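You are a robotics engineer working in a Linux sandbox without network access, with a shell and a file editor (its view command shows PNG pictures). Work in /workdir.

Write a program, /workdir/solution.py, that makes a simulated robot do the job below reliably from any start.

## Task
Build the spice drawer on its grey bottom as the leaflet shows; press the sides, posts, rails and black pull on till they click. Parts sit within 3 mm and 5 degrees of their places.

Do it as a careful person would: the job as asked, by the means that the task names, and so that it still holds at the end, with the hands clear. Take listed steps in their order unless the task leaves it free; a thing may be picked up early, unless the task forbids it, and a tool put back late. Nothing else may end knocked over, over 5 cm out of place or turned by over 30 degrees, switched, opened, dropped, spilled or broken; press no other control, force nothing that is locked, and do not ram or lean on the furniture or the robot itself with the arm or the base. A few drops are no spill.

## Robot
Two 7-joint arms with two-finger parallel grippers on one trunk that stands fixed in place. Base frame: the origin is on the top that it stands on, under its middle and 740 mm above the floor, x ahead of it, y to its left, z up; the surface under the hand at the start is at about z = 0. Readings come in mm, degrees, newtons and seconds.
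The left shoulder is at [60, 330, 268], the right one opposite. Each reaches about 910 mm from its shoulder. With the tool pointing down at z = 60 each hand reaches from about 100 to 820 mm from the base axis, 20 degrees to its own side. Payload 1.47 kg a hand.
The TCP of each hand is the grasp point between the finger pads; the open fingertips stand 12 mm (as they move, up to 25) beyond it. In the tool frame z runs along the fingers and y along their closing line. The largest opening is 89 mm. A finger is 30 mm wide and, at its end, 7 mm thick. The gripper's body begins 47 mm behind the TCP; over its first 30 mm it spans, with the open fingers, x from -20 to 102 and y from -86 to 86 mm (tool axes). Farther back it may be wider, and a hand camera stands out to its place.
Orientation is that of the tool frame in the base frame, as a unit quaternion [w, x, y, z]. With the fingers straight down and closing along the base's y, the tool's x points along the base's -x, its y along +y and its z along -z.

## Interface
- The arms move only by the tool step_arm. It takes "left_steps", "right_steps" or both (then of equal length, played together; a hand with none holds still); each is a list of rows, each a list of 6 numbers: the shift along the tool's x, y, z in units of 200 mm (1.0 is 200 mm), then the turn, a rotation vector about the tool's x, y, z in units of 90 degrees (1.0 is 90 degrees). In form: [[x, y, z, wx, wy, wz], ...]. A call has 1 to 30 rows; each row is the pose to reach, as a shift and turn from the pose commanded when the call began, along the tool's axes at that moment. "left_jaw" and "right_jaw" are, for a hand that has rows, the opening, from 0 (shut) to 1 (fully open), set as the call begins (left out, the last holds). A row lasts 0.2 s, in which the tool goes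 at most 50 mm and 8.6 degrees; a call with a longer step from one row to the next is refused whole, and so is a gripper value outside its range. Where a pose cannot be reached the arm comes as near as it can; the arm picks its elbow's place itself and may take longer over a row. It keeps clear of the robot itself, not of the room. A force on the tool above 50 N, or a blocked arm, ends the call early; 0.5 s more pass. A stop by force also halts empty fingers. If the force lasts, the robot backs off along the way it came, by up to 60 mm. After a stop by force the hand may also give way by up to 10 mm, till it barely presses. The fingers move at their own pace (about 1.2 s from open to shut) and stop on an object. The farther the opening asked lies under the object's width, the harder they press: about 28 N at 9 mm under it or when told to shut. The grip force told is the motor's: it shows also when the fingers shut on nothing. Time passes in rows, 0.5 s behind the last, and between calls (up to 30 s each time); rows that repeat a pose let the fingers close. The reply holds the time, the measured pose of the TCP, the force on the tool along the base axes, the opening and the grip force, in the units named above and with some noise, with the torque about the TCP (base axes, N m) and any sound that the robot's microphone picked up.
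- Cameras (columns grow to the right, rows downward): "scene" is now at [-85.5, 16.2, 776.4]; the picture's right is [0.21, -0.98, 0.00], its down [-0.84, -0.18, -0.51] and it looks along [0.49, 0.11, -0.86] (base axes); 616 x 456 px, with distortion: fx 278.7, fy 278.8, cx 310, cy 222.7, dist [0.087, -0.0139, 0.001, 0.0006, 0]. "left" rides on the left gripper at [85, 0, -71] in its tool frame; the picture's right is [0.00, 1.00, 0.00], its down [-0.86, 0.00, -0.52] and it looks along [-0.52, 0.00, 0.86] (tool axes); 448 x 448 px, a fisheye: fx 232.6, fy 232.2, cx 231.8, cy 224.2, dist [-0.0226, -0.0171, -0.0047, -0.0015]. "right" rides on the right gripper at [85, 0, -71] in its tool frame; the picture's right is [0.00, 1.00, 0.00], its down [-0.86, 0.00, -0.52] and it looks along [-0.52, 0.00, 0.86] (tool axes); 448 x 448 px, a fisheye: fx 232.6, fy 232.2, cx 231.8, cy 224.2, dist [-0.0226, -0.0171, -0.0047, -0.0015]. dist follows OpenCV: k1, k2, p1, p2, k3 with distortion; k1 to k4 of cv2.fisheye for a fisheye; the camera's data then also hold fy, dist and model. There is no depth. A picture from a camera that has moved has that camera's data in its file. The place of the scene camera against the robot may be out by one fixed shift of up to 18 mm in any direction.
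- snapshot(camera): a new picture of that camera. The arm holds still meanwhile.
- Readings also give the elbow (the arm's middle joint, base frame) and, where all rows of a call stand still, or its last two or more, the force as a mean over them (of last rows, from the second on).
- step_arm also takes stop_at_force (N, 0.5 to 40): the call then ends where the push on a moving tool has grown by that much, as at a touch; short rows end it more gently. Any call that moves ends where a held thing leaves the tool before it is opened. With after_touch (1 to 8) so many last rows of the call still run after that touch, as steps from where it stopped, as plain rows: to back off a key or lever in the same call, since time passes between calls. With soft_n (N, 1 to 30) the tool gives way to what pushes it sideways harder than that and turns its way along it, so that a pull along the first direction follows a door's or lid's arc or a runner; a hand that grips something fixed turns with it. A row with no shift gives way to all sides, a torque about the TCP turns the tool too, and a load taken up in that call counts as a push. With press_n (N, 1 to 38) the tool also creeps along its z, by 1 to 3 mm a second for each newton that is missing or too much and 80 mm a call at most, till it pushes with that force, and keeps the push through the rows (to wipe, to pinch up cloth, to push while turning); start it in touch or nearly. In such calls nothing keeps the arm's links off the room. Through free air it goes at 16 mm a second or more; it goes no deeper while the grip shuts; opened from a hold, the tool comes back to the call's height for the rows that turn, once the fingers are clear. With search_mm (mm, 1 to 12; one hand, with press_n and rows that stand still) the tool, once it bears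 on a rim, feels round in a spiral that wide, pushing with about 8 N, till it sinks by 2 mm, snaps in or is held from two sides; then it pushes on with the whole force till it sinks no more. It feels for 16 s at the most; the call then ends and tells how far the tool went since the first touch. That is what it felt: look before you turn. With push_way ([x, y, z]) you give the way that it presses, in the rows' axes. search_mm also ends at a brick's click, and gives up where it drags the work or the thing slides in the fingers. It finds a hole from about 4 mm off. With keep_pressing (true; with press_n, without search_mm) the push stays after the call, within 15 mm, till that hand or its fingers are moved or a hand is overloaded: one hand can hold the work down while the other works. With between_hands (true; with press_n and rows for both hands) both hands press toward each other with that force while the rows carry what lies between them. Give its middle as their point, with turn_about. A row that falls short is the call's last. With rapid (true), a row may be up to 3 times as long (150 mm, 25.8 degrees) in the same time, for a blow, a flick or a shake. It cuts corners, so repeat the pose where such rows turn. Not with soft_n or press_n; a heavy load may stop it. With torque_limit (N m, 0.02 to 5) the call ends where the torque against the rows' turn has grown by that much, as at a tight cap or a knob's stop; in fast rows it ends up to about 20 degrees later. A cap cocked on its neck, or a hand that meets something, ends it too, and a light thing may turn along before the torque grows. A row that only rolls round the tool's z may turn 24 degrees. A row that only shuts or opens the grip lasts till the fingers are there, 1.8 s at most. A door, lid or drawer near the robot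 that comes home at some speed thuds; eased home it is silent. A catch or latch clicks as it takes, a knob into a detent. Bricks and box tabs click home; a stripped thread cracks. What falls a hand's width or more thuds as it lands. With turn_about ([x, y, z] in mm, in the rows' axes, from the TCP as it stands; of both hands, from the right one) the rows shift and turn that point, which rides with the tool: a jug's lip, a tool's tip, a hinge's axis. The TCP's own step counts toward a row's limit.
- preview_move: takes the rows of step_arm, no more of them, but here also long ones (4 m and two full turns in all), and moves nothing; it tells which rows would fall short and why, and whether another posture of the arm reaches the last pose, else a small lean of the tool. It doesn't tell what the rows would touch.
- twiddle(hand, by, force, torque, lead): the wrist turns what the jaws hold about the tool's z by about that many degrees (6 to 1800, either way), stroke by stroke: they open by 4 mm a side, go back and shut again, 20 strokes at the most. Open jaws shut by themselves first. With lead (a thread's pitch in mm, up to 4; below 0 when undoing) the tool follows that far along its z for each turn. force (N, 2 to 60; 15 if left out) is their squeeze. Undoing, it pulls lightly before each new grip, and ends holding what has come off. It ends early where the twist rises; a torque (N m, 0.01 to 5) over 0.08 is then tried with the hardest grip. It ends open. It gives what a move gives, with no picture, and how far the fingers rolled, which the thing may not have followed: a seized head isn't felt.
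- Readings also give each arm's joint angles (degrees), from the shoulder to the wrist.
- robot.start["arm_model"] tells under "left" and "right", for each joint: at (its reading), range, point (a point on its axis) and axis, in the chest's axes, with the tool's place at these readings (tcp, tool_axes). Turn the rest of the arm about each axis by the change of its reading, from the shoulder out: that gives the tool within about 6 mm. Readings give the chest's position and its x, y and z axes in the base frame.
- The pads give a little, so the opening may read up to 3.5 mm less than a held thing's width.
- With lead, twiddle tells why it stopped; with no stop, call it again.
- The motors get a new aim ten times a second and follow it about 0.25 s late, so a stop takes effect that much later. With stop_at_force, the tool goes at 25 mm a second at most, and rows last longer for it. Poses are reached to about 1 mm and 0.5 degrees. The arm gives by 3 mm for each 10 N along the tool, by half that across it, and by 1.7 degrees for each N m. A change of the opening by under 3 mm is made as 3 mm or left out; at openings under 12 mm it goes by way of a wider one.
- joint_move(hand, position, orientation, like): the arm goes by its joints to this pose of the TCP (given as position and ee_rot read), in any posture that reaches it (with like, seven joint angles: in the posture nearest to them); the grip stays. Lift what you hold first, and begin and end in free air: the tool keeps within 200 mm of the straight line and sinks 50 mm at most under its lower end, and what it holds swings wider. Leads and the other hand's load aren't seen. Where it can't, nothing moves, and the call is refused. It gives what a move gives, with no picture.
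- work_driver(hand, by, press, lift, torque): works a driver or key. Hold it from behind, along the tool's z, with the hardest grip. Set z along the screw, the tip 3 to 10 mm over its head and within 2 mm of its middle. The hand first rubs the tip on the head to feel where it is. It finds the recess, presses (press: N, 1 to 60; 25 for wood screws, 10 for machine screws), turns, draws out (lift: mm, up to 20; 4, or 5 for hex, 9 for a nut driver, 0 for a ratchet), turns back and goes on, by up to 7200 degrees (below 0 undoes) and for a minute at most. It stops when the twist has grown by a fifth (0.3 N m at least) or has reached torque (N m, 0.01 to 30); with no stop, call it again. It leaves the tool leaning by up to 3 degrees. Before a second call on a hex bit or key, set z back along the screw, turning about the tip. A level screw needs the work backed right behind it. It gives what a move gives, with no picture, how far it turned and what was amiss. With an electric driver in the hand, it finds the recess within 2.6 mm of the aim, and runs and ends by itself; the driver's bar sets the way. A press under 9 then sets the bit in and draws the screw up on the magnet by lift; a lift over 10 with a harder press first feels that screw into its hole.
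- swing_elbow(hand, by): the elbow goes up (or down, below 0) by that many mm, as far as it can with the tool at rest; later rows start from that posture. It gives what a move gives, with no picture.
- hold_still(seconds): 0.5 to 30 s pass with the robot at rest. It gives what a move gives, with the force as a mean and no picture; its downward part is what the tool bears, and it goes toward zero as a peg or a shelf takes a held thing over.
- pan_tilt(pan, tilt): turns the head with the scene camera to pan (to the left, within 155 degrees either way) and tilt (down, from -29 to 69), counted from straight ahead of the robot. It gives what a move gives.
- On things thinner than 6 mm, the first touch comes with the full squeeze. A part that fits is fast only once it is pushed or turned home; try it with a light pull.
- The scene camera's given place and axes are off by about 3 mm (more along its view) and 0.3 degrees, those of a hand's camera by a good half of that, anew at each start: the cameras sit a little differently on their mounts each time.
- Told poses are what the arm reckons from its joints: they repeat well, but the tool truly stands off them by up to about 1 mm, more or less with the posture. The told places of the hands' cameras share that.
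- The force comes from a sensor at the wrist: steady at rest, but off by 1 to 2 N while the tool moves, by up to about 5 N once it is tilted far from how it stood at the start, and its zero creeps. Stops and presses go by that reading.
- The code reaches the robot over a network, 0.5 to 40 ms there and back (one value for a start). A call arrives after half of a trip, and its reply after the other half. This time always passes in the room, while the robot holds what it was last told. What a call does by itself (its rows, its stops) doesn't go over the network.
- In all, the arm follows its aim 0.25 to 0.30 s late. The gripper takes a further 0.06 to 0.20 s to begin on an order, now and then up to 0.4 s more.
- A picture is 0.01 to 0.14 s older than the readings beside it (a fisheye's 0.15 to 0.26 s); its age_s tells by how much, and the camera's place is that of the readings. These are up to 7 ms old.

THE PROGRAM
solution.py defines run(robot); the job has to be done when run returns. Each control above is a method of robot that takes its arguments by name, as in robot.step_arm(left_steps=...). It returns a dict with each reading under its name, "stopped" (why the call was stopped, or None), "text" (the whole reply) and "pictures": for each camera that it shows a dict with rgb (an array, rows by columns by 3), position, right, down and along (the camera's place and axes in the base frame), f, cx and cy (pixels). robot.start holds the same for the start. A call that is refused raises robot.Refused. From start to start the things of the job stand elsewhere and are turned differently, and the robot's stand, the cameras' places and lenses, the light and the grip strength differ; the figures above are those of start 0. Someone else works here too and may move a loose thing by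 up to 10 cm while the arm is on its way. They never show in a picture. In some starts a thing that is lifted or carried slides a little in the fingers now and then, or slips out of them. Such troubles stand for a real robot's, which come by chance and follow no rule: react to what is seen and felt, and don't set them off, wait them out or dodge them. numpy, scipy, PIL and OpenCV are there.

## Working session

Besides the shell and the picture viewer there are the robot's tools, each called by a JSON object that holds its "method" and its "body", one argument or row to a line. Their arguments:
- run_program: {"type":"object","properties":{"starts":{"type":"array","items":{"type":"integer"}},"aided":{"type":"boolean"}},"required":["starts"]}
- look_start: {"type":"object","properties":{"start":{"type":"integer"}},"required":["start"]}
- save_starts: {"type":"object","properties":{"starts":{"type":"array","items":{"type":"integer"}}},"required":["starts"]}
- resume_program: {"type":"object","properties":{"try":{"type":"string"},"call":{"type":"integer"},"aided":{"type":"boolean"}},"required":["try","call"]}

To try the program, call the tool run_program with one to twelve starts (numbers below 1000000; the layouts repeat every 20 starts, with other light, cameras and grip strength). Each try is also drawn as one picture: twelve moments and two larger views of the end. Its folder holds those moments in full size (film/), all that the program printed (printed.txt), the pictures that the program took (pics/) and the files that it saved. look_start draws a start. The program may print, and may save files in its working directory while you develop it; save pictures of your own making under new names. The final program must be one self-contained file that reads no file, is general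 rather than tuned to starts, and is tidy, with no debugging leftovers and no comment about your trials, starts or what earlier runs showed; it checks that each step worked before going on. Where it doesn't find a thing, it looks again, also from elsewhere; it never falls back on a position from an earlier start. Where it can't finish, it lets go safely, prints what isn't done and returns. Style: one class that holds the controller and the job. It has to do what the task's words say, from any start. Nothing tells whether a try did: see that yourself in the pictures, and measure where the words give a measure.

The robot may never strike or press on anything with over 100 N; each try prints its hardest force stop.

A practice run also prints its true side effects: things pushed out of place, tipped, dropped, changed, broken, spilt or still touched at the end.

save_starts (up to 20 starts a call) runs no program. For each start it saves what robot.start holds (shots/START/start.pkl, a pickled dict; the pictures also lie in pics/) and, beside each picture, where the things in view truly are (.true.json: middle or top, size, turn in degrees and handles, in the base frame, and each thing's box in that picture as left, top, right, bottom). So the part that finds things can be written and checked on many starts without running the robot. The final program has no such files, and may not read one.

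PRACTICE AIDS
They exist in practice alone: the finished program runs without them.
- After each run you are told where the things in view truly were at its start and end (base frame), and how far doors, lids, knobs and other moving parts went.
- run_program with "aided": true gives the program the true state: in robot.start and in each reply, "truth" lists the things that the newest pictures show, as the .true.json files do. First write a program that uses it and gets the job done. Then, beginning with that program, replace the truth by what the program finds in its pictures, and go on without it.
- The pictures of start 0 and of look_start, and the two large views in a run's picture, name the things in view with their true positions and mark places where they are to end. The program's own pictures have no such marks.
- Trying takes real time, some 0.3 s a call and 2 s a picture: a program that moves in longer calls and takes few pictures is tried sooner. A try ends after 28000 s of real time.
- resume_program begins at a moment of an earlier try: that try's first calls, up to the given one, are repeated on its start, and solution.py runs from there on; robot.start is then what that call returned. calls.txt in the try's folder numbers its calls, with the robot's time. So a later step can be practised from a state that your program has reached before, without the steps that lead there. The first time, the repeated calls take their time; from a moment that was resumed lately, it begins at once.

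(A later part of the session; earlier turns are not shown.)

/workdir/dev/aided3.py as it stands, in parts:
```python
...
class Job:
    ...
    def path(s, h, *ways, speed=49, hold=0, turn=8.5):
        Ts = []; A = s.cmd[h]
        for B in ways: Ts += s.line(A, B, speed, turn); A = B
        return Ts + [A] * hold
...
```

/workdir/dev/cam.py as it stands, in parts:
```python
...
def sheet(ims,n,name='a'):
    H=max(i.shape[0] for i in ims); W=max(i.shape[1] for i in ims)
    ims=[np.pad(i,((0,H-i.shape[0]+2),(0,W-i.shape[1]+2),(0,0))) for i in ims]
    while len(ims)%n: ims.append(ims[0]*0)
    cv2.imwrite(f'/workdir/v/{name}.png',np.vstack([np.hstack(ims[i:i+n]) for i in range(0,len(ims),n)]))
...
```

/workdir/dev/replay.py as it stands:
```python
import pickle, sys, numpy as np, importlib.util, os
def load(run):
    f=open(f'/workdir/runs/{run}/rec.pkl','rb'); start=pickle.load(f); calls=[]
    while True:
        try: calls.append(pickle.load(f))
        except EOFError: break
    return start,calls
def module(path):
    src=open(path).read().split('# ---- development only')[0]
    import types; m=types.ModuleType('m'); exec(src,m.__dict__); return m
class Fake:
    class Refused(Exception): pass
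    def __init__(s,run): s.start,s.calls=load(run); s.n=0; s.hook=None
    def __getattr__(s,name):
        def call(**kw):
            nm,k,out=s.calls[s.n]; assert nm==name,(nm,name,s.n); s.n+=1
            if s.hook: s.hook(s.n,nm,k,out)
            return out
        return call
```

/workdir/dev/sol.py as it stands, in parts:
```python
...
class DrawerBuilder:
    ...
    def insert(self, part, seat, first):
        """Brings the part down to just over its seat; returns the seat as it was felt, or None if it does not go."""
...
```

```bash
cd /workdir; sed -n 330,800p dev/sol.py
```

```text
    def stopping_place(self, hand, path):
        """Where a stop has left the hand's aim: on its path after a touch, else where the tool is."""
        tool = self.measured(hand)
        way = [path[0]] + [T for A, B in zip(path, path[1:]) for T in line(A, B, 0.2, 0.2)]
        nearest = min(way, key=lambda T: norm(T[:3, 3] - tool[:3, 3]))
        return nearest if "row's line" in self.reply['stopped'] else tool

    def route(self, hand, *goals, step=49.0, turn=8.5, hold=0):
        ends = (self.aim[hand],) + goals
        return [T for A, B in zip(ends, goals) for T in line(A, B, step, turn)] + [ends[-1]] * hold

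    def go(self, hand, *goals, step=49.0, turn=8.5, hold=0, **options):
        return self.play({hand: self.route(hand, *goals, step=step, turn=turn, hold=hold)}, **options)

    def set_jaw(self, hand, opening):
        self.go(hand, hold=1, jaws={hand: opening})

    def unwind(self, hand, T):
        """Brings the arm to T in its plain posture, elbow up."""
        way = T[:2, 3] - SHOULDER[hand]
        azimuth = math.degrees(math.atan2(-SIGN[hand] * way[1], way[0]))
        roll = azimuth + SIGN[hand] * math.degrees(math.atan2(T[1, 0], T[0, 0]))
        self.take(self.robot.joint_move(hand=hand, position=T[:3, 3].tolist(), like=[azimuth, -25, 0, 140, 0, 65, roll],
                                        orientation=np.roll(Rotation.from_matrix(T[:3, :3]).as_quat(), 1).tolist()))
        self.aim[hand] = self.measured(hand) if self.reply['stopped'] else T

    def parking(self, hand):
        middle = self.drawer[hand][1, 3] if self.drawer else 0
        return pose(340, SIGN[hand] * max(420, SIGN[hand] * middle + 380), 280) @ DOWN

    def way_home(self, hand):
        return self.route(hand, at_height(self.aim[hand], max(TRAVEL_HEIGHT, self.aim[hand][2, 3])), self.parking(hand))

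    def travel(self, hand, T, opening=None, height=TRAVEL_HEIGHT):
        """Goes up to height, over and down to T, while the other hand gets out of the way."""
        other = OTHER[hand]
        if abs(self.aim[other][1, 3] - T[1, 3]) < 250 or self.aim[other][2, 3] < 100:
            self.play({other: self.way_home(other)})
        over = at_height(T, max(height, T[2, 3]))
        paths = {hand: self.route(hand, at_height(self.aim[hand], max(height, self.aim[hand][2, 3])), over, T, hold=2)}
        if norm(self.aim[other][:3, 3] - self.parking(other)[:3, 3]) > 30:
            paths[other] = self.way_home(other)
        if self.play(paths, None if opening is None else {hand: opening}):
            return
        self.unwind(hand, raised(over, 50))
        if not self.go(hand, T, hold=2):
            raise RuntimeError(f'the {hand} hand cannot get to its place')

    # Seeing

    def look(self, hand):
        picture = self.robot.snapshot(camera=hand)['pictures'][hand]
        eye = pose(*picture['position'])
        eye[:3, :3] = Rotation.from_matrix(np.transpose([picture[k] for k in ('right', 'down', 'along')])).as_matrix()
        pad = self.reply[f'{hand}_width'] / 2
        fingers = [(-x, x, side * (pad + 0.3), side * y, z0, z1) for side in (1, -1)
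                   for x, y, z0, z1 in ((17, pad + 10, -40, 26), (19, pad + 19, -47, 8), (21, 86, -60, -22))]
        return Record(hand=hand, image=cv2.GaussianBlur(np.float32(picture['rgb']), (0, 0), 0.6), told=eye, eye=eye @ self.mount[hand],
                      focal=np.array([picture['f'], picture['fy']]), centre=np.array([picture['cx'], picture['cy']]),
                      lens=np.r_[picture['dist'][::-1], 1], tool=self.tool(hand),
                      fingers=(self.tool(hand), np.sort(np.reshape(fingers, (-1, 3, 2)))))

    def solids(self, view, but=None):
        """Where the parts are, as far as they can hide something."""
        def place(part):
            if part is self.held:
                return view.tool @ inv(part.grip)
            return self.drawer[view.hand] @ part.seat if part.done else part.place

        return [(place(part), part.shape.boxes) for part in self.parts if part is not but]

    def find_bottom(self):
        for hand, x, y in (('left', 330, 100), ('right', 330, -130), ('left', 330, 330), ('left', 440, 60), ('right', 330, -360)):
            self.travel(hand, pose(x, y, 270) @ DOWN, FULL_OPENING)
            view = self.look(hand)
            fits = [fit(view, BOTTOM.strokes, T, (5, 5, 0, 0, 0, 2), (8, 8, 4, 0.3, 0.3, 3), [])
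                    for T in sweep(view, BOTTOM, pose(x + 20, y, BOTTOM_TOP), 240, range(-30, 31, 3), 3.0)]
            best = max(fits, key=lambda f: f.score)
            if best.score > 0.82 and len(best.strokes) > 0.6 * len(BOTTOM.strokes):
                self.drawer = dict.fromkeys(SIGN, at_height(levelled(best.pose), BOTTOM_TOP))
                return
        raise RuntimeError('the grey bottom is not to be seen')

    def calibrate(self, hand):
        """Finds how the camera sits on the hand, by looking at the bottom from two heights and both ways round.

        The arms do not quite agree on where things are, so each keeps its own place of the drawer.
        """
        drawer = self.drawer[hand]
        self.travel(hand, drawer @ pose(z=200) @ DOWN, FULL_OPENING)
        views = [self.look(hand)]
        low = drawer @ pose(z=120) @ DOWN
        for yaw in (-90, 90):
            self.go(hand, low, turned(low, yaw), turn=23, hold=2)
            views.append(self.look(hand))
        self.go(hand, low, turn=23)
        for reach in (7, 0):
            fits = [fit(view, BOTTOM.strokes, drawer, (reach, reach, reach / 2, 0, 0, 0), (5, 5, 4, 0.3, 0.3, 1), []) for view in views]
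            self.sightings[hand] = [(view, f, drawer, False) for view, f in zip(views, fits) if f.score > 0.5]
            if len(self.sightings[hand]) < len(views):
                raise RuntimeError(f'the {hand} camera does not make out the bottom')
            drawer = drawer @ self.solve_mount(hand)
        self.drawer[hand] = drawer

    def solve_mount(self, hand):
        """Sets the camera's mount to what explains its sightings best; returns the bottom's shift that goes with it."""
        def misses(x):
            errors = [x[:6] * [0.3, 0.3, 0.3, 8, 8, 8], x[9:]]
            for view, f, T, in_hand in self.sightings[hand]:
                T = T @ (pose(x[9], 0, x[10]) if in_hand else pose(x[6], x[7], yaw=x[8]))
                uv = project(view, moved(T, f.strokes[:, 3]), view.told @ pose(*x[:6]))
                errors.append(((uv - f.seen) * f.normal).sum(1) * np.sqrt(f.trust))
            return np.concatenate(errors)

        x = least_squares(misses, np.zeros(11), loss='soft_l1').x
        self.mount[hand] = pose(*x[:6])
        for view, *_ in self.sightings[hand]:
            view.eye = view.told @ self.mount[hand]
        return pose(x[6], x[7], yaw=x[8])

    def built(self, names=('',)):
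        """The edges of the bottom and of the parts that are in, as far as their names match."""
        pieces = [('bottom', BOTTOM.strokes)] + [(p.name, moved(p.seat, p.shape.strokes)) for p in self.parts if p.done]
        return np.concatenate([strokes for name, strokes in pieces if any(n in name for n in names)])

    def see_drawer(self, view, part):
        """Measures the drawer anew, and most closely the parts that the given one goes into."""
        solids = self.solids(view)
        whole = fit(view, self.built(), self.drawer[view.hand], (3, 3, 0, 0, 0, 0.6), (2, 2, 0.6, 0.05, 0.05, 0.4), solids)
        if whole.score < 0.5:
            return None
        self.drawer[view.hand] = at_height(levelled(whole.pose), BOTTOM_TOP)
        close = fit(view, self.built(part.guides), whole.pose, [0] * 6, (0.4, 0.4, 0.1, 0, 0, 0.08), solids)
        return levelled((close if close.score > 0.5 else whole).pose @ part.seat)

    def well_held(self, view, part):
        """Looks whether the part still lies in the fingers as it was gripped, and notes a shift along it."""
        def attempt(sink, tilt, span, slack):
            T = view.tool @ pose(z=PAD_MIDDLE + sink, pitch=tilt) @ pose(z=-PAD_MIDDLE) @ inv(part.grip)
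            return fit(view, part.shape.strokes, T, span, slack, [(T, part.shape.boxes)])

        if not self.holding(part):
            return False
        kept = attempt(0, 0, (2, 1.5, 0, 0, 0, 0), (1.5, 0.7, 0.3, 0, 0.1, 0.2))
        slid = max((attempt(sink, tilt, (10, 1, 3, 0, 1.5, 0), (8, 0.7, 3, 0, 2, 0.2)) for sink in (0, 6, 12) for tilt in (-3, 0, 3)),
                   key=lambda f: f.score)
        if part.shape is POST:
            return True
        if slid.score > kept.score + 0.15:
            x, _, z, _, pitch, _ = figures(part.grip @ inv(view.tool) @ slid.pose)
            part.grip = pose(-x) @ part.grip
            return abs(z) < 2 and abs(pitch) < 1
        if len(self.sightings[view.hand]) == 3 and kept.score > 0.6:
            self.sightings[view.hand].append((view, kept, view.tool @ inv(part.grip), True))
            self.solve_mount(view.hand)
        return kept.score > 0.45

    def locate(self, part):
        """Looks for a part where it should be, then from other sides and all around."""
        for x, y, z, yaw in ((-60 * (part.shape is POST), 0, 70, 8), (-25, 0, 95, -12), (20, 0, 140, 15)):
            over = turned(pose(x, y, z) @ part.place @ part.grip, yaw)
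            self.travel(part.hand, over, part.width + (16 if z < 100 else FULL_OPENING))
            view = self.look(part.hand)
            spin = 0 if part.shape is POST else 1
            guesses = [part.place] if z < 100 else sweep(view, part.shape, part.place, 110, range(-30 * spin, 31 * spin + 1, 2), 1.5)
            best = max((fit(view, part.shape.strokes, T, (5, 3, 0, 0, 0, spin), (3, 2, 0.5, 0, 0, spin),
                            self.solids(view, part) + [(T, part.shape.boxes)]) for T in guesses), key=lambda f: f.score)
            if best.score > 0.6:
                part.place = levelled(best.pose)
                return
        raise RuntimeError(f'the {part.name} is not to be found')

    # Handling

    def seat(self, part):
        return self.drawer[part.hand] @ part.seat

    def choose_grip(self, part):
        """The tool's pose on the part: upright, or leaning where the arm would else be folded too tightly."""
        def room(T):
            return norm((T[:3, 3] - 247 * T[:3, 2])[:2] - SHOULDER[part.hand])

        grips = [pose(part.grasp[0], 0, part.grasp[1] + 0.26 * abs(lean), pitch=lean) @ DOWN for lean in (0, 8, -8, 15, -15)]
        return max(grips, key=lambda G: min(228, room(part.place @ G), room(self.seat(part) @ G)))

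    def reach_for(self, part):
        part.grip = self.choose_grip(part)
        self.locate(part)
        self.go(part.hand, raised(part.place @ part.grip, 27), jaws={part.hand: part.width + 16})

    def grip(self, part):
        """Brings the open fingers down over the part and shuts them; tells whether they have got it."""
        hand = part.hand
        part.grip = self.choose_grip(part)
        T = part.place @ part.grip
        if self.go(hand, T, step=5, stop_at_force=8):
            self.set_jaw(hand, 0)
        self.held = part if self.holding(part) else None
        if self.held:
            slip = figures(inv(part.place) @ pose(*self.tool(hand)[:3, 3] - T[:3, 3]) @ part.place)
            part.grip = pose(slip[0], 0, slip[2]) @ part.grip
        else:
            self.set_jaw(hand, part.width + 16)
            self.go(hand, raised(T, 40))
        return self.held is part

    def holding(self, part):
        return abs(self.reply[f'{part.hand}_width'] - part.width) < 2.5

    def safe_height(self, part):
        """The height at which the hand carries the part well clear of everything."""
        tops = [p.place[2, 3] for p in self.parts if p.done]
        return max(tops + [BOTTOM_TOP + 56]) + 35 - part.shape.boxes[:, 2].min() + part.grip[2, 3]

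    def present(self, part, height):
        """Carries the part over its seat at that height and looks; returns the seat, or None if the part has slipped."""
        hand = part.hand
        aside = 20 if part.seat[1, 3] < -100 or part.shape is FRONT else -20
        for shift, rise, yaw in ((aside, 26, 6), (-aside / 2, 45, -8), (aside, 80, 12)):
            rise += part.gates[0].height + 8 * (part.shape is FRONT)
            self.travel(hand, turned(raised(self.seat(part) @ pose(y=shift) @ part.grip, rise), yaw), height=height)
            height = 0
            view = self.look(hand)
            if not self.well_held(view, part):
                return None
            seat = self.see_drawer(view, part)
            if seat is not None:
                return seat
        raise RuntimeError('the drawer is not to be made out')

    def feel(self, part, seat, gate, ends):
        """Puts the two ends of the part's leading edge at these offsets from the gate; returns the forces on them."""
        hand = part.hand
        _, yaw, rise = np.degrees((ends[1] - ends[0]) / (2 * gate.half))
        edge = seat @ pose(*ends.mean(0) + (0, 0, gate.height + gate.edge), pitch=-rise, yaw=yaw)
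        self.go(hand, edge @ pose(z=-gate.edge) @ part.grip)
        load = self.load(hand)
        torque = (1000 * load[3:] + np.cross(self.aim[hand][:3, 3] - edge[:3, 3], load[:3])) @ edge[:3, :3]
        return load[:3] @ edge[:3, :3] / 2 + np.outer((-1, 1), (0, torque[2], -torque[1])) / (2 * gate.half)

    def note_bearing(self, part, seat, gate, x):
        """The part bears on the gate's rim at x. If it seems to be elsewhere, it has turned or slid in the pads."""
        point = moved(inv(seat) @ self.measured(part.hand) @ inv(part.grip), np.array([x, 0, gate.edge]))
        lever = x - part.grip[0, 3]
        share = (gate.height + gate.edge - point[2]) / (lever ** 2 + 50 ** 2)
        part.grip = part.grip @ pose(z=PAD_MIDDLE + share * 50 ** 2, pitch=-math.degrees(share * lever)) @ pose(z=-PAD_MIDDLE)

    def lower(self, part, seat, gate, ends, lead, creep=0):
        """Takes the lead ends 3 mm into the gate, rubbing them about on its rim for as long as they bear.

        The part gives way to what guides it. With each rub it also creeps endwise, till it meets a wall.
        """
        give = np.array([0.25, 0.2 + gate.half / 300, 0.15 + gate.half / 200])
        start, rubs, step = ends.mean(0), iter(gate.rubs), 2.2
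        ends[lead, 1:] = start[1], -1.1
        while True:
            forces = self.feel(part, seat, gate, ends)
            _, across, up = forces[lead].sum(0)
            ends[:, 0] += give[0] * forces[:, 0].sum()
            ends[:, 1] += give[1] * (forces[:, 1] - forces[:, 1].clip(-0.25, 0.25))
            if up > max(0.7 / give[2], abs(across)):
                rub = next(rubs, None)
                if rub is None:
                    return False
                self.note_bearing(part, seat, gate, np.clip(forces[lead, 2] @ ENDS[lead] / up, -1, 1) * gate.half)
                ends[:, 0] = np.clip(ends[:, 0] + creep, -2.2, 2.2) if creep else start[0] + rub[0]
                ends[lead, 1:], step = (start[1] + rub[1], -1.1), 1.1
            elif ends[lead[0], 2] > -3:
                ends[lead, 2] -= step
            else:
                return True

    def feel_through(self, part, seat, gate, first):
        """Works the part past a gate; returns the seat as it was felt, or None if the way in was not found.

        Between two walls, the first end goes in short of its wall and is then slid toward it to make room for the other.
        """
        outward = ENDS[first]
        ends = np.array([[-outward * gate.short, 0, 6.0]] * 2)
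        if not self.lower(part, seat, gate, ends, [first] if gate.short else [0, 1]):
            return None
        if gate.short:
            ends[:, 0] = outward * 0.1
            if not self.lower(part, seat, gate, ends, [1 - first], outward * 0.45):
                return None
            ends[:, 0] -= np.clip(ends[:, 0], *sorted((0, outward * 0.5)))
        return seat @ pose(*ends.mean(0)[:2], yaw=math.degrees(ENDS @ ends[:, 1] / (2 * gate.half)))

    def peck(self, part, seat, gate):
        """Presses the part down here and there till the chamfers of its pegs find their holes."""
        hand = part.hand
        for rub in gate.rubs:
            T = seat @ pose(*rub, gate.height) @ part.grip
            self.go(hand, raised(self.aim[hand], max(0, T[2, 3] + 1.5 - self.aim[hand][2, 3])), raised(T, 1.5))
            if self.press(hand, T, 10, reach=5) < -3:
                return pose(*(self.tool(hand) - seat @ part.grip)[:2, 3]) @ seat
        return None

    def insert(self, part, seat, first):
        """Brings the part down to just over its seat; returns the seat as it was felt, or None if it does not go."""
        hand, gate = part.hand, part.gates[0]
        clear = raised(seat @ pose(y=2.5 * (part.shape is FRONT)) @ part.grip, gate.height)
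        self.go(hand, raised(clear, 14), raised(clear, 4), hold=2)
        self.tare(hand)
        edge = inv(part.grip) @ pose(z=gate.edge)
        seat = seat @ pose(*figures(inv(self.measured(hand) @ edge) @ self.aim[hand] @ edge) * [0.6, 0.6, 0, 0, 0, 0.6])
        if part.clicks:
            return self.peck(part, seat, gate)
        for gate, below in zip(part.gates, [g.height for g in part.gates[1:]] + [0]):
            seat = self.feel_through(part, seat, gate, first)
            if seat is None or not self.go(hand, raised(seat @ part.grip, below + 2.5), step=5, stop_at_force=9):
                return None
        return seat

    def press(self, hand, T, limit, joints=math.inf, reach=34):
        """Presses down at T, harder and harder; returns the height over T that the tool got to, and ends pressing lightly.

        It stops at the force limit, a step after that many joints are closed, at the reach, or when the grip slips.
        The arm gives outward as it presses, so it is aimed inward by as much.
        """
        inward = SHOULDER[hand] - T[:2, 3]
        inward *= 0.19 / norm(inward)
        trim, force, depth = np.zeros(2), 0.0, -0.5
        while force < limit - 1 and (depth < reach or force > 3):
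            more = min(4 + force, 7, limit - force)
            limit = limit if self.joints < joints else 0
            depth += more / 1.9
            if not self.go(hand, pose(*inward * (force + more * min(1, 0.3 + force / 3)) + trim, -depth) @ T, step=1.9):
                break
            load = self.load(hand)
            if force > 12 and load[2] < force + 0.2 * more - 0.5 or depth > 34:
                break
            trim, force = trim + 0.08 * load[:2], max(load[2], 0.0)
        height = self.tool(hand)[2, 3]
        if force > 5:
            self.go(hand, pose(*inward * 4 + trim / 2) @ at_height(T, height - 2), step=4)
        return height - T[2, 3]

    def push_home(self, part, force, joints):
        """Presses a part on with the shut fingertips, which take more force than the grip does."""
        hand = part.hand
        lean = pose(*-part.grip[:3, 3]) @ part.grip
        tips = pose(z=FINGERTIPS + 15 * abs(lean[2, 0])) @ lean
        self.set_jaw(hand, 0)
        for x in part.clicks:
            T = part.place @ pose(x, 7 if part.shape is PULL else 0) @ tips
            self.go(hand, raised(T, 10), raised(T, 4), hold=2)
            self.tare(hand)
            self.press(hand, T, force, joints)
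            self.go(hand, raised(T, 10))
            if self.joints >= joints:
                return

    def refasten(self, last):
        """Presses on what has not clicked or has sprung open again, beginning with the last part."""
        fastened = [part for part in self.parts if part.done and part.clicks]
        railed = [part.hand for part in fastened if part.shape is RAIL]
        bare = [part for part in fastened if part.shape is RAIL or part.shape is PULL or part.hand not in railed]
        for force, part in itertools.product((30, 45, 45), sorted(bare, key=lambda p: (p is not last, p.hand != last.hand))):
            if self.joints < len(fastened):
                self.travel(part.hand, raised(self.seat(part) @ part.grip, 40), height=TRAVEL_HEIGHT - 20)
                self.push_home(part, 45 if part is last else force, len(fastened))
        return self.joints >= len(fastened)

    def check(self, part):
        """Looks whether the part sits where it belongs."""
        for rise, yaw in ((75, 8), (110, -10)):
            self.travel(part.hand, turned(raised(self.seat(part) @ part.grip, rise), yaw), part.width + 14, height=0)
            view = self.look(part.hand)
            seat = self.see_drawer(view, part)
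            if seat is not None:
                f = fit(view, part.shape.strokes, seat, (2, 2, 0, 0, 0, 0), (1.5, 1.5, 1, 0, 0.5, 0.4), self.solids(view))
                if f.score > 0.5 and norm(f.pose[:3, 3] - seat[:3, 3]) < 3:
                    return True
        return False

    def set_down(self, part):
        """Stands the held part in its rack, where it rights itself between the loosened fingers."""
        hand = part.hand
        T = part.place @ part.grip
        near = norm((self.aim[hand] - T)[:2, 3]) < 30
        self.travel(hand, raised(T, 25 if near else 60), height=0 if near else self.safe_height(part) + 25)
        self.go(hand, raised(T, -10), step=5, stop_at_force=9)
        self.set_jaw(hand, part.width + 6)

    def bring_in(self, part):
        """Takes the gripped part from its rack to just over its seat; returns the seat, or None if it does not get there."""
        hand = part.hand
        self.go(hand, raised(self.aim[hand], 16), step=8)
        if not self.well_held(self.look(hand), part):
            return None
        for first, height in ((1, self.safe_height(part)), (0, 0)):
            seen = self.present(part, height)
            if seen is None:
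                return None
            seat = self.insert(part, seen, first)
            if seat is not None:
                return seat
            self.go(hand, at_height(self.aim[hand], (seen @ part.grip)[2, 3] + part.gates[0].height + 14), step=8)
        return None

    def fit_part(self, part):
        hand = part.hand
        for _ in range(6):
            if self.held and self.holding(part):
                self.set_down(part)
            else:
                self.held = None
                self.reach_for(part)
            seat = self.bring_in(part) if self.grip(part) else None
            if seat is not None:
                break
        else:
            raise RuntimeError(f'the {part.name} does not go in')
        self.go(hand, raised(seat @ part.grip, 1.5))
        self.press(hand, raised(seat @ part.grip, 0.5), *((25, self.joints + 1) if part.clicks else (5,)))
        self.set_jaw(hand, part.width + 14)
        self.held, part.place, part.done = None, seat, True
        self.go(hand, raised(self.aim[hand], 40))
        if not (self.refasten(part) and self.check(part)):
            part.done = False
            raise RuntimeError(f'the {part.name} does not sit right')
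        print(f'{part.name}: in')

    def build(self):
        for hand in SIGN:
            self.unwind(hand, self.parking(hand))
        self.find_bottom()
        for hand in ('right', 'left'):
            self.calibrate(hand)
        for part in self.parts:
            part.place = self.drawer[part.hand] @ part.rack
        for part in self.parts:
            self.fit_part(part)

    def run(self):
        try:
            self.build()
        except (RuntimeError, self.robot.Refused) as trouble:
            print(f'Stopped: {trouble}.')
            if self.held:
                self.set_down(self.held)
                self.set_jaw(self.held.hand, self.held.width + 16)
        self.play({hand: self.way_home(hand) for hand in self.aim})
        missing = [part.name for part in self.parts if not part.done]
        print('Not done: ' + ', '.join(missing) if missing else 'The drawer is built.')


def run(robot):
    DrawerBuilder(robot).run()
```

```bash
cd /workdir; cat dev/rec.py; cat dev/log.sh; cat dev/state.py; cat dev/x1.py; ls; ls runs; ls dev
```

```text
# ---- development only
import pickle, sys, time
np.set_printoptions(precision=2, suppress=True, linewidth=170)
_LOG = open('dev.txt', 'w')
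def say(*a): print(*a, file=_LOG, flush=True)
class Rec:
    def __init__(s, r): s.r = r; s.start = r.start; s.Refused = r.Refused; s.f = open('rec.pkl', 'wb'); pickle.dump(r.start, s.f); s.n = 0
    def __getattr__(s, name):
        def call(**kw):
            out = getattr(s.r, name)(**kw); s.n += 1
            pickle.dump((name, kw, out), s.f); s.f.flush()
            if out.get('heard'): say('      heard', out['heard'], out.get('time_s'))
            if out.get('stopped'): say('      STOP', out['stopped'])
            if 'out of reach' in out.get('text', ''): say('      SHORT', [l for l in out['text'].split('\n') if 'out of reach' in l])
            return out
        return call
_fit = fit
def fit(view, strokes, T, span, slack, solids):
    f = _fit(view, strokes, T, span, slack, solids)
    who = sys._getframe(1).f_code.co_name
    if who not in ('<listcomp>', 'attempt', 'find_bottom', 'calibrate'): say('   fit', who, figures(inv(T) @ f.pose), '%.2f' % f.score, len(getattr(f, 'hits', ())))
    return f
class Dev(DrawerBuilder):
    def go(s, hand, *a, **k):
        ok = super().go(hand, *a, **k)
        fr = sys._getframe(1); who = fr.f_code.co_name; l = fr.f_locals
        if who == 'press' and 'height' not in l: say('     #%d press' % s.robot.n, (s.tool(hand) - l['T'])[:3, 3].round(1), s.load(hand)[:3].round(1))
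        if who == 'insert': say('     #%d insert' % s.robot.n, 'err', figures(s.held.grip @ inv(s.aim[hand]) @ s.measured(hand) @ inv(s.held.grip)), s.load(hand)[:3].round(1))
        return ok
    def feel(s, part, seat, gate, ends):
        o = super().feel(part, seat, gate, ends)
        M = inv(seat) @ s.measured(part.hand) @ inv(part.grip)
        e = moved(M, np.array([[-gate.half, 0, gate.edge], [gate.half, 0, gate.edge]])) - [[-gate.half, 0, gate.edge + gate.height], [gate.half, 0, gate.edge + gate.height]]
        f = lambda a: ' '.join('%4.1f' % v for v in a)
        say('     #%d g%g aim' % (s.robot.n, gate.height), f(np.delete(ends.T.ravel(), 1)), '| is', f(np.delete(e.T.ravel(), 1)), '| F', f(np.r_[o[:, 0].sum(), o.T.ravel()[2:]]))
        return o
    def fit_part(s, part):
        say(part.name, s.reply['time_s'], '#%d' % s.robot.n); super().fit_part(part)
        if STOP_AFTER == part.name: raise RuntimeError('dev stop')
    def solve_mount(s, hand):
        r = super().solve_mount(hand); say('   mount', hand, figures(s.mount[hand]), ); return r
    def insert(s, part, seat, first=0):
        r = super().insert(part, seat, first); say('   felt', None if r is None else figures(inv(seat) @ r), 'grip', figures(part.grip @ DOWN)); return r
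    def well_held(s, view, part):
        N = view.tool @ inv(part.grip); got = {}
        def tr(fr, ev, arg):
            if ev == 'return' and fr.f_code.co_name == 'well_held': got.update(fr.f_locals)
        sys.setprofile(tr); ok = super().well_held(view, part); sys.setprofile(None)
        if 'slid' in got: say('   held #%d' % s.robot.n, ok, 'kept %.2f' % got['kept'].score, figures(inv(N) @ got['kept'].pose)[:2], 'slid %.2f' % got['slid'].score, figures(inv(N) @ got['slid'].pose)[[0, 2, 4]])
        else: say('   held: LOST')
        return ok
    def set_down(s, part):
        say('   SET DOWN #%d' % s.robot.n); super().set_down(part)
    def push_home(s, part, *a):
        say('   push_home', part.name); return super().push_home(part, *a)
STOP_AFTER = None
def run(robot):
    Dev(Rec(robot)).run()
def resumed(robot):
    b = Dev(Rec(robot)); d = pickle.load(open('/workdir/dev/state.pkl', 'rb'))
    for p, q in zip(b.parts, d.pop('parts')): p.__dict__.update(q)
    held = d.pop('held'); b.held = next((p for p in b.parts if p.name == held), None); b.__dict__.update(d)
    return b
#!/bin/bash
# dev/log.sh FROM [TO] [RUN]
d=${3:-$(ls -d /workdir/runs/* | tail -1)}
sed -n "/^$1/,/^${2:-zzz}/p" $d/dev.txt | sed -E 's/ +/ /g; s/\[ /[/g; s/ \]/]/g; s/-0\. /0 /g; s/0\. /0 /g'
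"""python dev/state.py RUN N : the builder's state after call N of a run -> dev/state.pkl"""
import sys, pickle; sys.path.insert(0,'/workdir/dev')
from replay import *
class Halt(Exception): pass
def state(run,n):
    m=module(f'/workdir/runs/{run}/solution.py'); r=Fake(run)
    class B(m.DrawerBuilder):
        def take(s,reply):
            super().take(reply)
            if r.n>=n: raise Halt
    b=B(r)
    try: b.build()
    except Halt: pass
    assert r.n==n,r.n
    return m,b
if __name__=='__main__':
    m,b=state(sys.argv[1],int(sys.argv[2]))
    d={k:v for k,v in b.__dict__.items() if k not in('robot','parts','held','reply')}
    d['parts']=[{k:v for k,v in p.__dict__.items() if k in('place','done','grip')} for p in b.parts]; d['held']=None if b.held is None else b.held.name
    pickle.dump(d,open('/workdir/dev/state.pkl','wb'))
def run(robot):
    b = resumed(robot); h = 'left'; side = b.parts[0]
    T = side.place @ pose(z=FINGERTIPS) @ DOWN
    def rep(tag): say(tag, 'pos', (b.tool(h)[:3, 3] - T[:3, 3]).round(1), 'F', b.load(h)[:3].round(1), 'joints', b.joints)
    b.go(h, hold=12); b.tare(h); rep('wait')
    for rnd, (depth, mode) in enumerate([(1.5, 'slow'), (2.5, 'slow'), (4, 'slow'), (4, 'fast'), (4, 'rapid'), (7, 'slow'), (7, 'fast'), (7, 'rapid'), (4, 'slow'), (4, 'fast'), (4, 'rapid'), (2.5, 'fast')]):
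        say('--', depth, mode)
        b.go(h, raised(T, 4), hold=1)
        inward = SHOULDER[h] - T[:2, 3]; inward *= 0.19 / norm(inward)
        b.go(h, pose(*inward * 1.9 * (depth - 0.8), -depth) @ T, step=1.7); rep('press')
        if mode == 'slow':
            b.go(h, pose(0, 0, 0) @ T, step=0.7); rep('half'); b.go(h, raised(T, 6), step=2)
        elif mode == 'fast': b.go(h, raised(T, 10))
        else: b.go(h, raised(T, 45))
        rep('up')
dev
pics
runs
shots
solution.py
start0
v
002_start1
003_start0
004_start0
005_start0
006_start0
007_start0
008_start0
009_start0
010_start12
010_start13
010_start2
010_start4
011_start12
011_start13
012_start13
013_start21
014_start22
015_start22
016_start23
017_start23
aided.py
aided2.py
aided3.py
ba.py
base.py
bench.py
cal0.npy
cam.py
data.py
e1.py
e2.py
e3.py
e4.py
e5.py
e6.py
kin.py
log.sh
rec.py
replay.py
show.py
sol.py
sol_v1.py
sol_v2.py
state.pkl
state.py
t1.py
t2.py
t3.py
t4.py
t5.py
t6.py
t7.py
views.py
vis.py
x1.py
```

View /workdir/runs/017_start23/film.png

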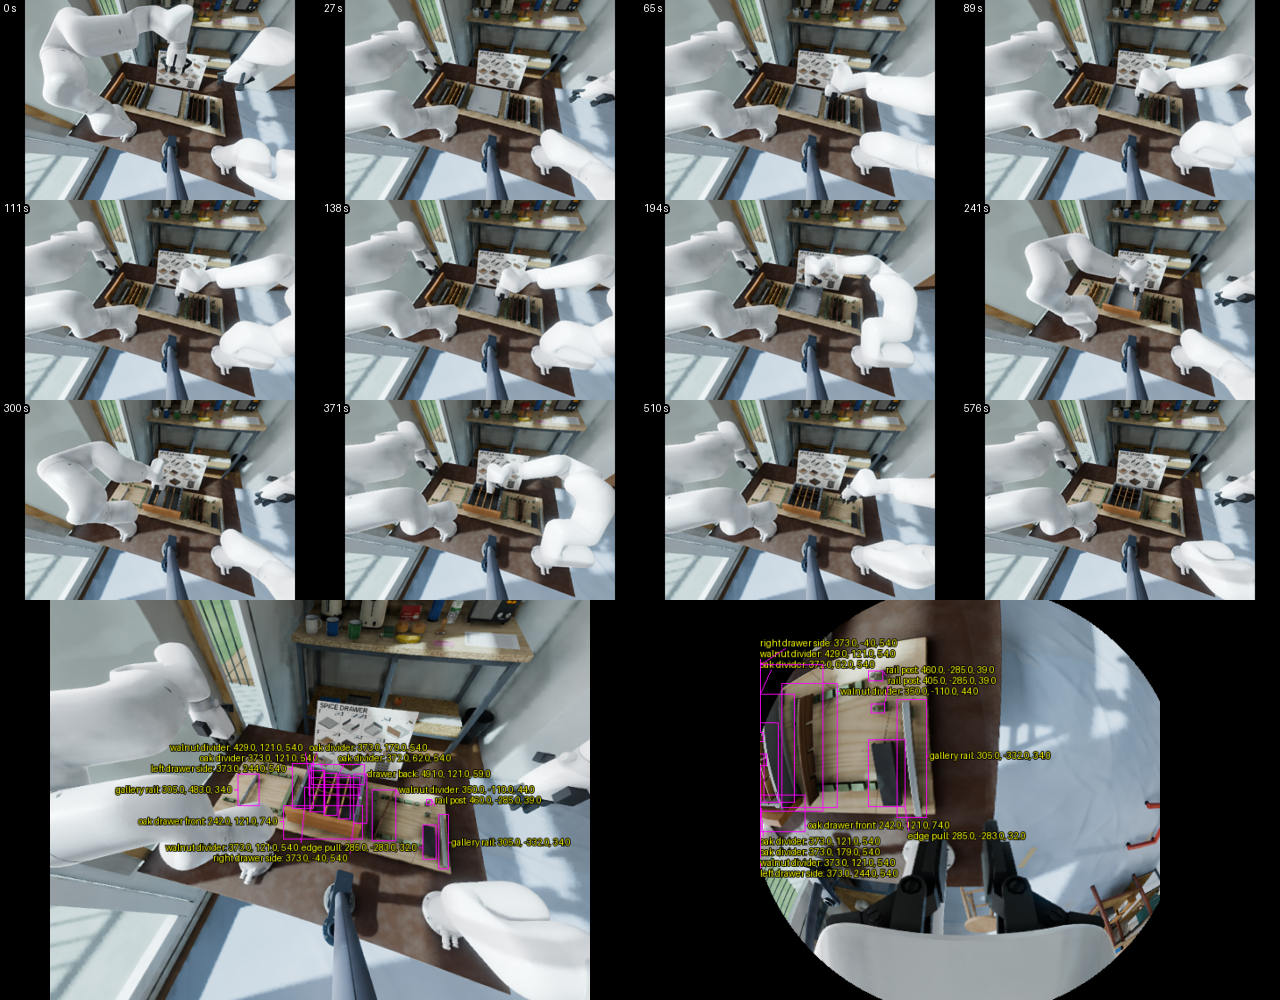

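```bash
cd /workdir; ls runs/017_start23 runs/017_start23/film; ls runs/017_start23/pics | grep png | tail -22; sed -n 338,352p runs/017_start23/calls.txt; cat dev/replay.py; cat dev/views.py; cat dev/show.py; sed -n 1,60p dev/cam.py
```

```text
runs/017_start23:
calls.txt
dev.txt
film
film.png
pics
printed.txt
rec.pkl
solution.py

runs/017_start23/film:
00_0s.png
01_27s.png
02_65s.png
03_89s.png
04_111s.png
05_138s.png
06_194s.png
07_241s.png
08_300s.png
09_371s.png
10_510s.png
11_576s.png
356_right.png
377_right.png
379_right.png
384_right.png
389_right.png
391_right.png
393_right.png
395_right.png
400_right.png
402_right.png
453_right.png
496_right.png
499_right.png
501_right.png
503_right.png
508_right.png
510_right.png
517_right.png
525_right.png
532_right.png
539_right.png
547_right.png
338 382.5 s step_arm
339 382.5 s snapshot
340 383.3 s step_arm
341 385.0 s step_arm
342 386.4 s step_arm
343 387.3 s step_arm
344 387.3 s snapshot
345 389.6 s step_arm
346 392.1 s joint_move
347 393.6 s step_arm
348 393.6 s snapshot
349 397.6 s step_arm
350 397.6 s snapshot
351 399.7 s step_arm
352 399.7 s snapshot
import pickle, sys, numpy as np, importlib.util, os
def load(run):
    f=open(f'/workdir/runs/{run}/rec.pkl','rb'); start=pickle.load(f); calls=[]
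    while True:
        try: calls.append(pickle.load(f))
        except EOFError: break
    return start,calls
def module(path):
    src=open(path).read().split('# ---- development only')[0]
    import types; m=types.ModuleType('m'); exec(src,m.__dict__); return m
class Fake:
    class Refused(Exception): pass
    def __init__(s,run): s.start,s.calls=load(run); s.n=0; s.hook=None
    def __getattr__(s,name):
        def call(**kw):
            nm,k,out=s.calls[s.n]; assert nm==name,(nm,name,s.n); s.n+=1
            if s.hook: s.hook(s.n,nm,k,out)
            return out
        return call
import sys, pickle, copy; sys.path.insert(0,'/workdir/dev')
from replay import *
np.set_printoptions(precision=2, suppress=True, linewidth=170)
def held_views(run):
    """every look with a part in the hand: (call, part name, nominal grip, view)"""
    m=module(f'/workdir/runs/{run}/solution.py'); r=Fake(run); out=[]
    class B(m.DrawerBuilder):
        def look(s,hand):
            v=super().look(hand)
            out.append(m.Record(n=r.n,held=s.held and s.held.name,grip=s.held and s.held.grip.copy(),view=v,solids=s.solids(v,s.held) if s.parts[0].place is not None else [],drawer=s.drawer,hand=hand)); return v
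    b=B(r)
    try: b.build()
    except (RuntimeError,IndexError,AssertionError): pass
    return out
import sys; sys.path.insert(0,'/workdir/dev')
from replay import *
from scipy.spatial.transform import Rotation as R
np.set_printoptions(precision=2, suppress=True, linewidth=170)
s,c=load(sys.argv[1]); h=sys.argv[2]
for i in range(int(sys.argv[3]),int(sys.argv[4])+1):
    n,k,o=c[i-1]
    if n=='snapshot': print(i,'snap'); continue
    st=k.get(h+'_steps')
    print(i,o['time_s'],len(st) if st else n,np.array(st[-1][:3])*200 if st else '',o[h+'_position'],'F',o[h+'_force'],'T',o[h+'_torque'],'w',o[h+'_width'],o.get('heard',''),o['stopped'] or '')
import json, cv2, numpy as np
class Cam:
    def __init__(s,p):
        s.pos=np.array(p['position'],float)
        R=np.array([p['right'],p['down'],p['along']],float)
        u,_,vt=np.linalg.svd(R); s.R=u@vt
        s.fx=p['f']; s.fy=p.get('fy',p['f']); s.cx=p['cx']; s.cy=p['cy']
        s.d=np.array(p['dist'],float); s.fish=p['model']=='fisheye'
        s.rgb=p.get('rgb')
    def proj(s,P):
        P=np.asarray(P,float); q=(P-s.pos)@s.R.T
        if s.fish:
            r=np.hypot(q[...,0],q[...,1])+1e-9; t=np.arctan2(r,q[...,2]); t2=t*t
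            k=s.d; td=t*(1+t2*(k[0]+t2*(k[1]+t2*(k[2]+t2*k[3]))))
            x=q[...,0]/r*td; y=q[...,1]/r*td
        else:
            a=q[...,0]/q[...,2]; b=q[...,1]/q[...,2]; r2=a*a+b*b; k=s.d
            g=1+r2*(k[0]+r2*(k[1]+r2*k[4]))
            x=a*g+2*k[2]*a*b+k[3]*(r2+2*a*a); y=b*g+k[2]*(r2+2*b*b)+2*k[3]*a*b
        return np.stack([x*s.fx+s.cx,y*s.fy+s.cy],-1)
    def ray(s,uv):
        uv=np.asarray(uv,float).reshape(-1,1,2)
        K=np.array([[s.fx,0,s.cx],[0,s.fy,s.cy],[0,0,1]])
        n=cv2.fisheye.undistortPoints(uv,K,s.d) if s.fish else cv2.undistortPoints(uv,K,s.d)
        v=np.c_[n.reshape(-1,2),np.ones(len(n))]@s.R
        return v/np.linalg.norm(v,axis=1,keepdims=True)
    def onz(s,uv,z):
        v=s.ray(uv); return s.pos+v*((z-s.pos[2])/v[:,2])[:,None]
    def plane(s,o,ex,ey,w,h,res):
        """picture of plane: origin o top-left, ex to right, ey down (unit), w,h mm, res px/mm"""
        X,Y=np.meshgrid((np.arange(int(w*res))+.5)/res,(np.arange(int(h*res))+.5)/res)
        P=np.asarray(o,float)+X[...,None]*np.asarray(ex,float)+Y[...,None]*np.asarray(ey,float)
        uv=s.proj(P).astype(np.float32)
        return cv2.remap(s.rgb,uv[...,0],uv[...,1],cv2.INTER_CUBIC)
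def load(path):
    p=json.load(open(path+'.json')); p['rgb']=cv2.imread(path+'.png'); return Cam(p)
def tri(cams,uvs):
    A=np.zeros((3,3));b=np.zeros(3)
    for c,uv in zip(cams,uvs):
        v=c.ray(uv)[0]; M=np.eye(3)-np.outer(v,v); A+=M; b+=M@c.pos
    return np.linalg.solve(A,b)
def grid(im,u0,du,v0,dv,res,step=10,gain=1.0):
    """label ticks: pixel col c -> u0+du*c/res ; row r -> v0+dv*r/res"""
    im=np.clip(255*(im/255.)**(1/gain),0,255).astype(np.uint8) if gain!=1 else im.copy()
    H,W=im.shape[:2]; ov=im.copy()
    for k in range(-200,200):
        u=k*step; c=int(round((u-u0)*du*res-.5))
        if 0<=c<W:
            cv2.line(ov,(c,0),(c,H),(0,255,255),1); 
        r=int(round((u-v0)*dv*res-.5))
        if 0<=r<H: cv2.line(ov,(0,r),(W,r),(0,255,255),1)
    im=cv2.addWeighted(im,.82,ov,.18,0)
    for k in range(-200,200):
        u=k*step; c=int(round((u-u0)*du*res-.5)); r=int(round((u-v0)*dv*res-.5))
        if 0<=c<W: cv2.putText(im,str(u),(c-12,10),0,.36,(0,255,255),1,cv2.LINE_AA)
        if 0<=r<H: cv2.putText(im,str(u),(0,r+4),0,.36,(0,255,255),1,cv2.LINE_AA)
    return im
def top(c,x,y,z,hx,hy,res,step=10,gain=1):
    return grid(c.plane([x+hx,y+hy,z],[0,-1,0],[-1,0,0],2*hy,2*hx,res),y+hy,-1,x+hx,-1,res,step,gain)
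def sidey(c,x,y,z,hx,hz,res,step=10,gain=1):
```

```bash
cd /workdir; python - <<'E'
import sys; sys.path.insert(0,'dev')
import cam, cv2
ims=[cv2.resize(cv2.imread(f'runs/017_start23/pics/{n}_right.png'),None,fx=1.3,fy=1.3,interpolation=cv2.INTER_CUBIC) for n in ('344','348','350','352')]
cam.sheet(ims,2,'a')
from replay import *
s,c=load('017_start23')
for i in (343,345,346): print(c[i-1][2]['text'][:900]); print('--')
E
python dev/show.py 017_start23 right 340 347
```

```text
340 383.3 1 [-0.24 -0.45 43.  ] [380.5, -152.2, 79.5] F [-1.1, 0.0, 0.2] T [0.01, -0.13, 0.01] w 22.8  
341 385.0 6 [ 0.  0. 27.] [380.9, -152.7, 52.5] F [-0.2, 0.0, 0.1] T [0.01, -0.01, 0.01] w 22.8  
342 386.4 1 [0. 0. 0.] [380.9, -152.2, 52.5] F [-0.4, 1.6, 0.4] T [0.04, -0.02, 0.1] w 6.0  
343 387.3 2 [  0.   0. -16.] [381.1, -152.3, 67.9] F [0.0, -0.3, -0.1] T [0.06, -0.02, -0.01] w 6.0  
344 snap
345 389.6 16 [ -30.93 -243.4   -82.49] [367.8, -47.4, 199.1] F [-0.1, -0.3, -0.2] T [0.06, 0.0, 0.02] w 0.0 thud stopped in row 8 (right hand): the held thing left the tool; the commanded pose is now the measured one
346 392.1 joint_move  [351.8, 92.6, 249.3] F [-0.3, -0.3, 0.1] T [0.06, -0.05, 0.01] w 0.0  
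347 393.6 5 [ 0.   -0.   98.47] [350.9, 92.3, 150.1] F [-0.1, -0.2, -0.1] T [0.04, -0.02, 0.01] w 0.0  [ WARN:0@0.018] global loadsave.cpp:275 findDecoder imread_('runs/017_start23/pics/348_right.png'): can't open/read file: check file path/integrity
Traceback (most recent call last):
  File "<stdin>", line 3, in <module>
cv2.error: OpenCV(4.12.0) /io/opencv/modules/imgproc/src/resize.cpp:4208: error: (-215:Assertion failed) !ssize.empty() in function 'resize'
```

View /workdir/v/a.png

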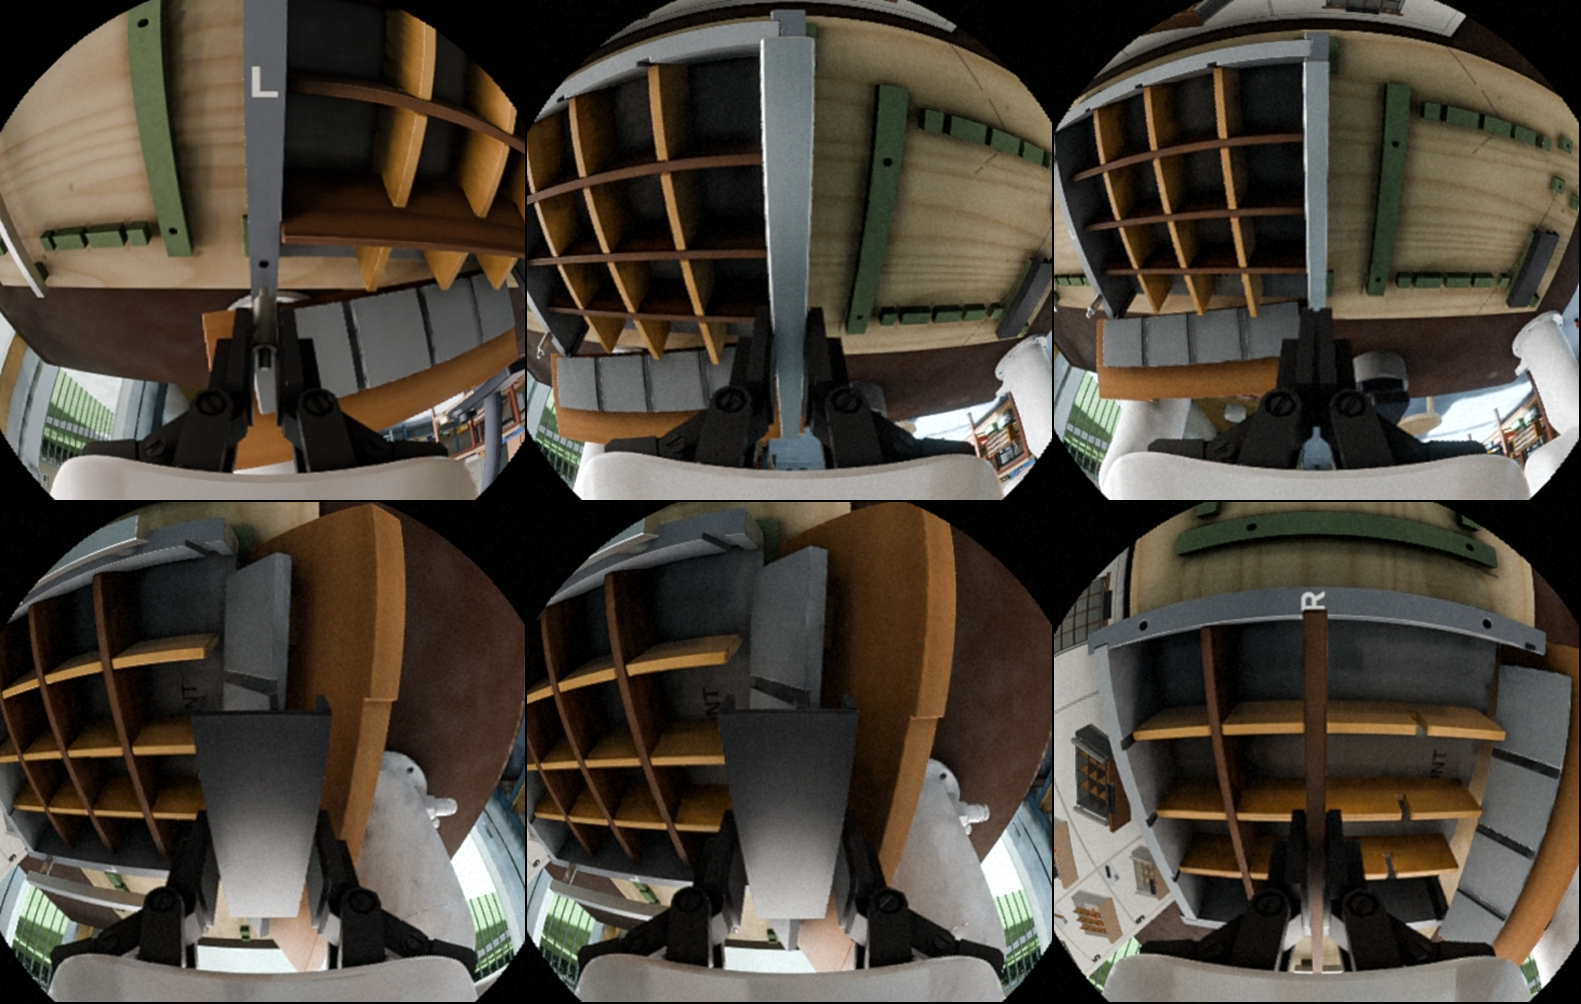

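```bash
cd /workdir; cat > dev/pics.py <<'E'
"""python dev/pics.py RUN COLS SCALE n... : sheet of the snapshots at these calls -> v/a.png"""
import sys; sys.path.insert(0,'/workdir/dev')
import cam, cv2
from replay import *
s,c=load(sys.argv[1]); ims=[]
for n in map(int,sys.argv[4:]):
    p=list(c[n-1][2]['pictures'].values())[0]; im=np.ascontiguousarray(np.asarray(p['rgb'])[...,::-1])
    im=(255*(im/255.)**0.75).astype(np.uint8)
    im=cv2.resize(im,None,fx=float(sys.argv[3]),fy=float(sys.argv[3]),interpolation=cv2.INTER_CUBIC); cv2.putText(im,str(n),(5,20),0,.7,(0,255,255),2); ims.append(im)
cam.sheet(ims,int(sys.argv[2]),'a')
E
python dev/pics.py 017_start23 2 1.3 344 350 352 354; sed -n 352,358p runs/017_start23/calls.txt
```

```text
352 399.7 s snapshot
353 401.9 s step_arm
354 401.9 s snapshot
355 404.2 s step_arm
356 406.0 s step_arm
357 407.4 s step_arm
358 408.3 s step_arm
```

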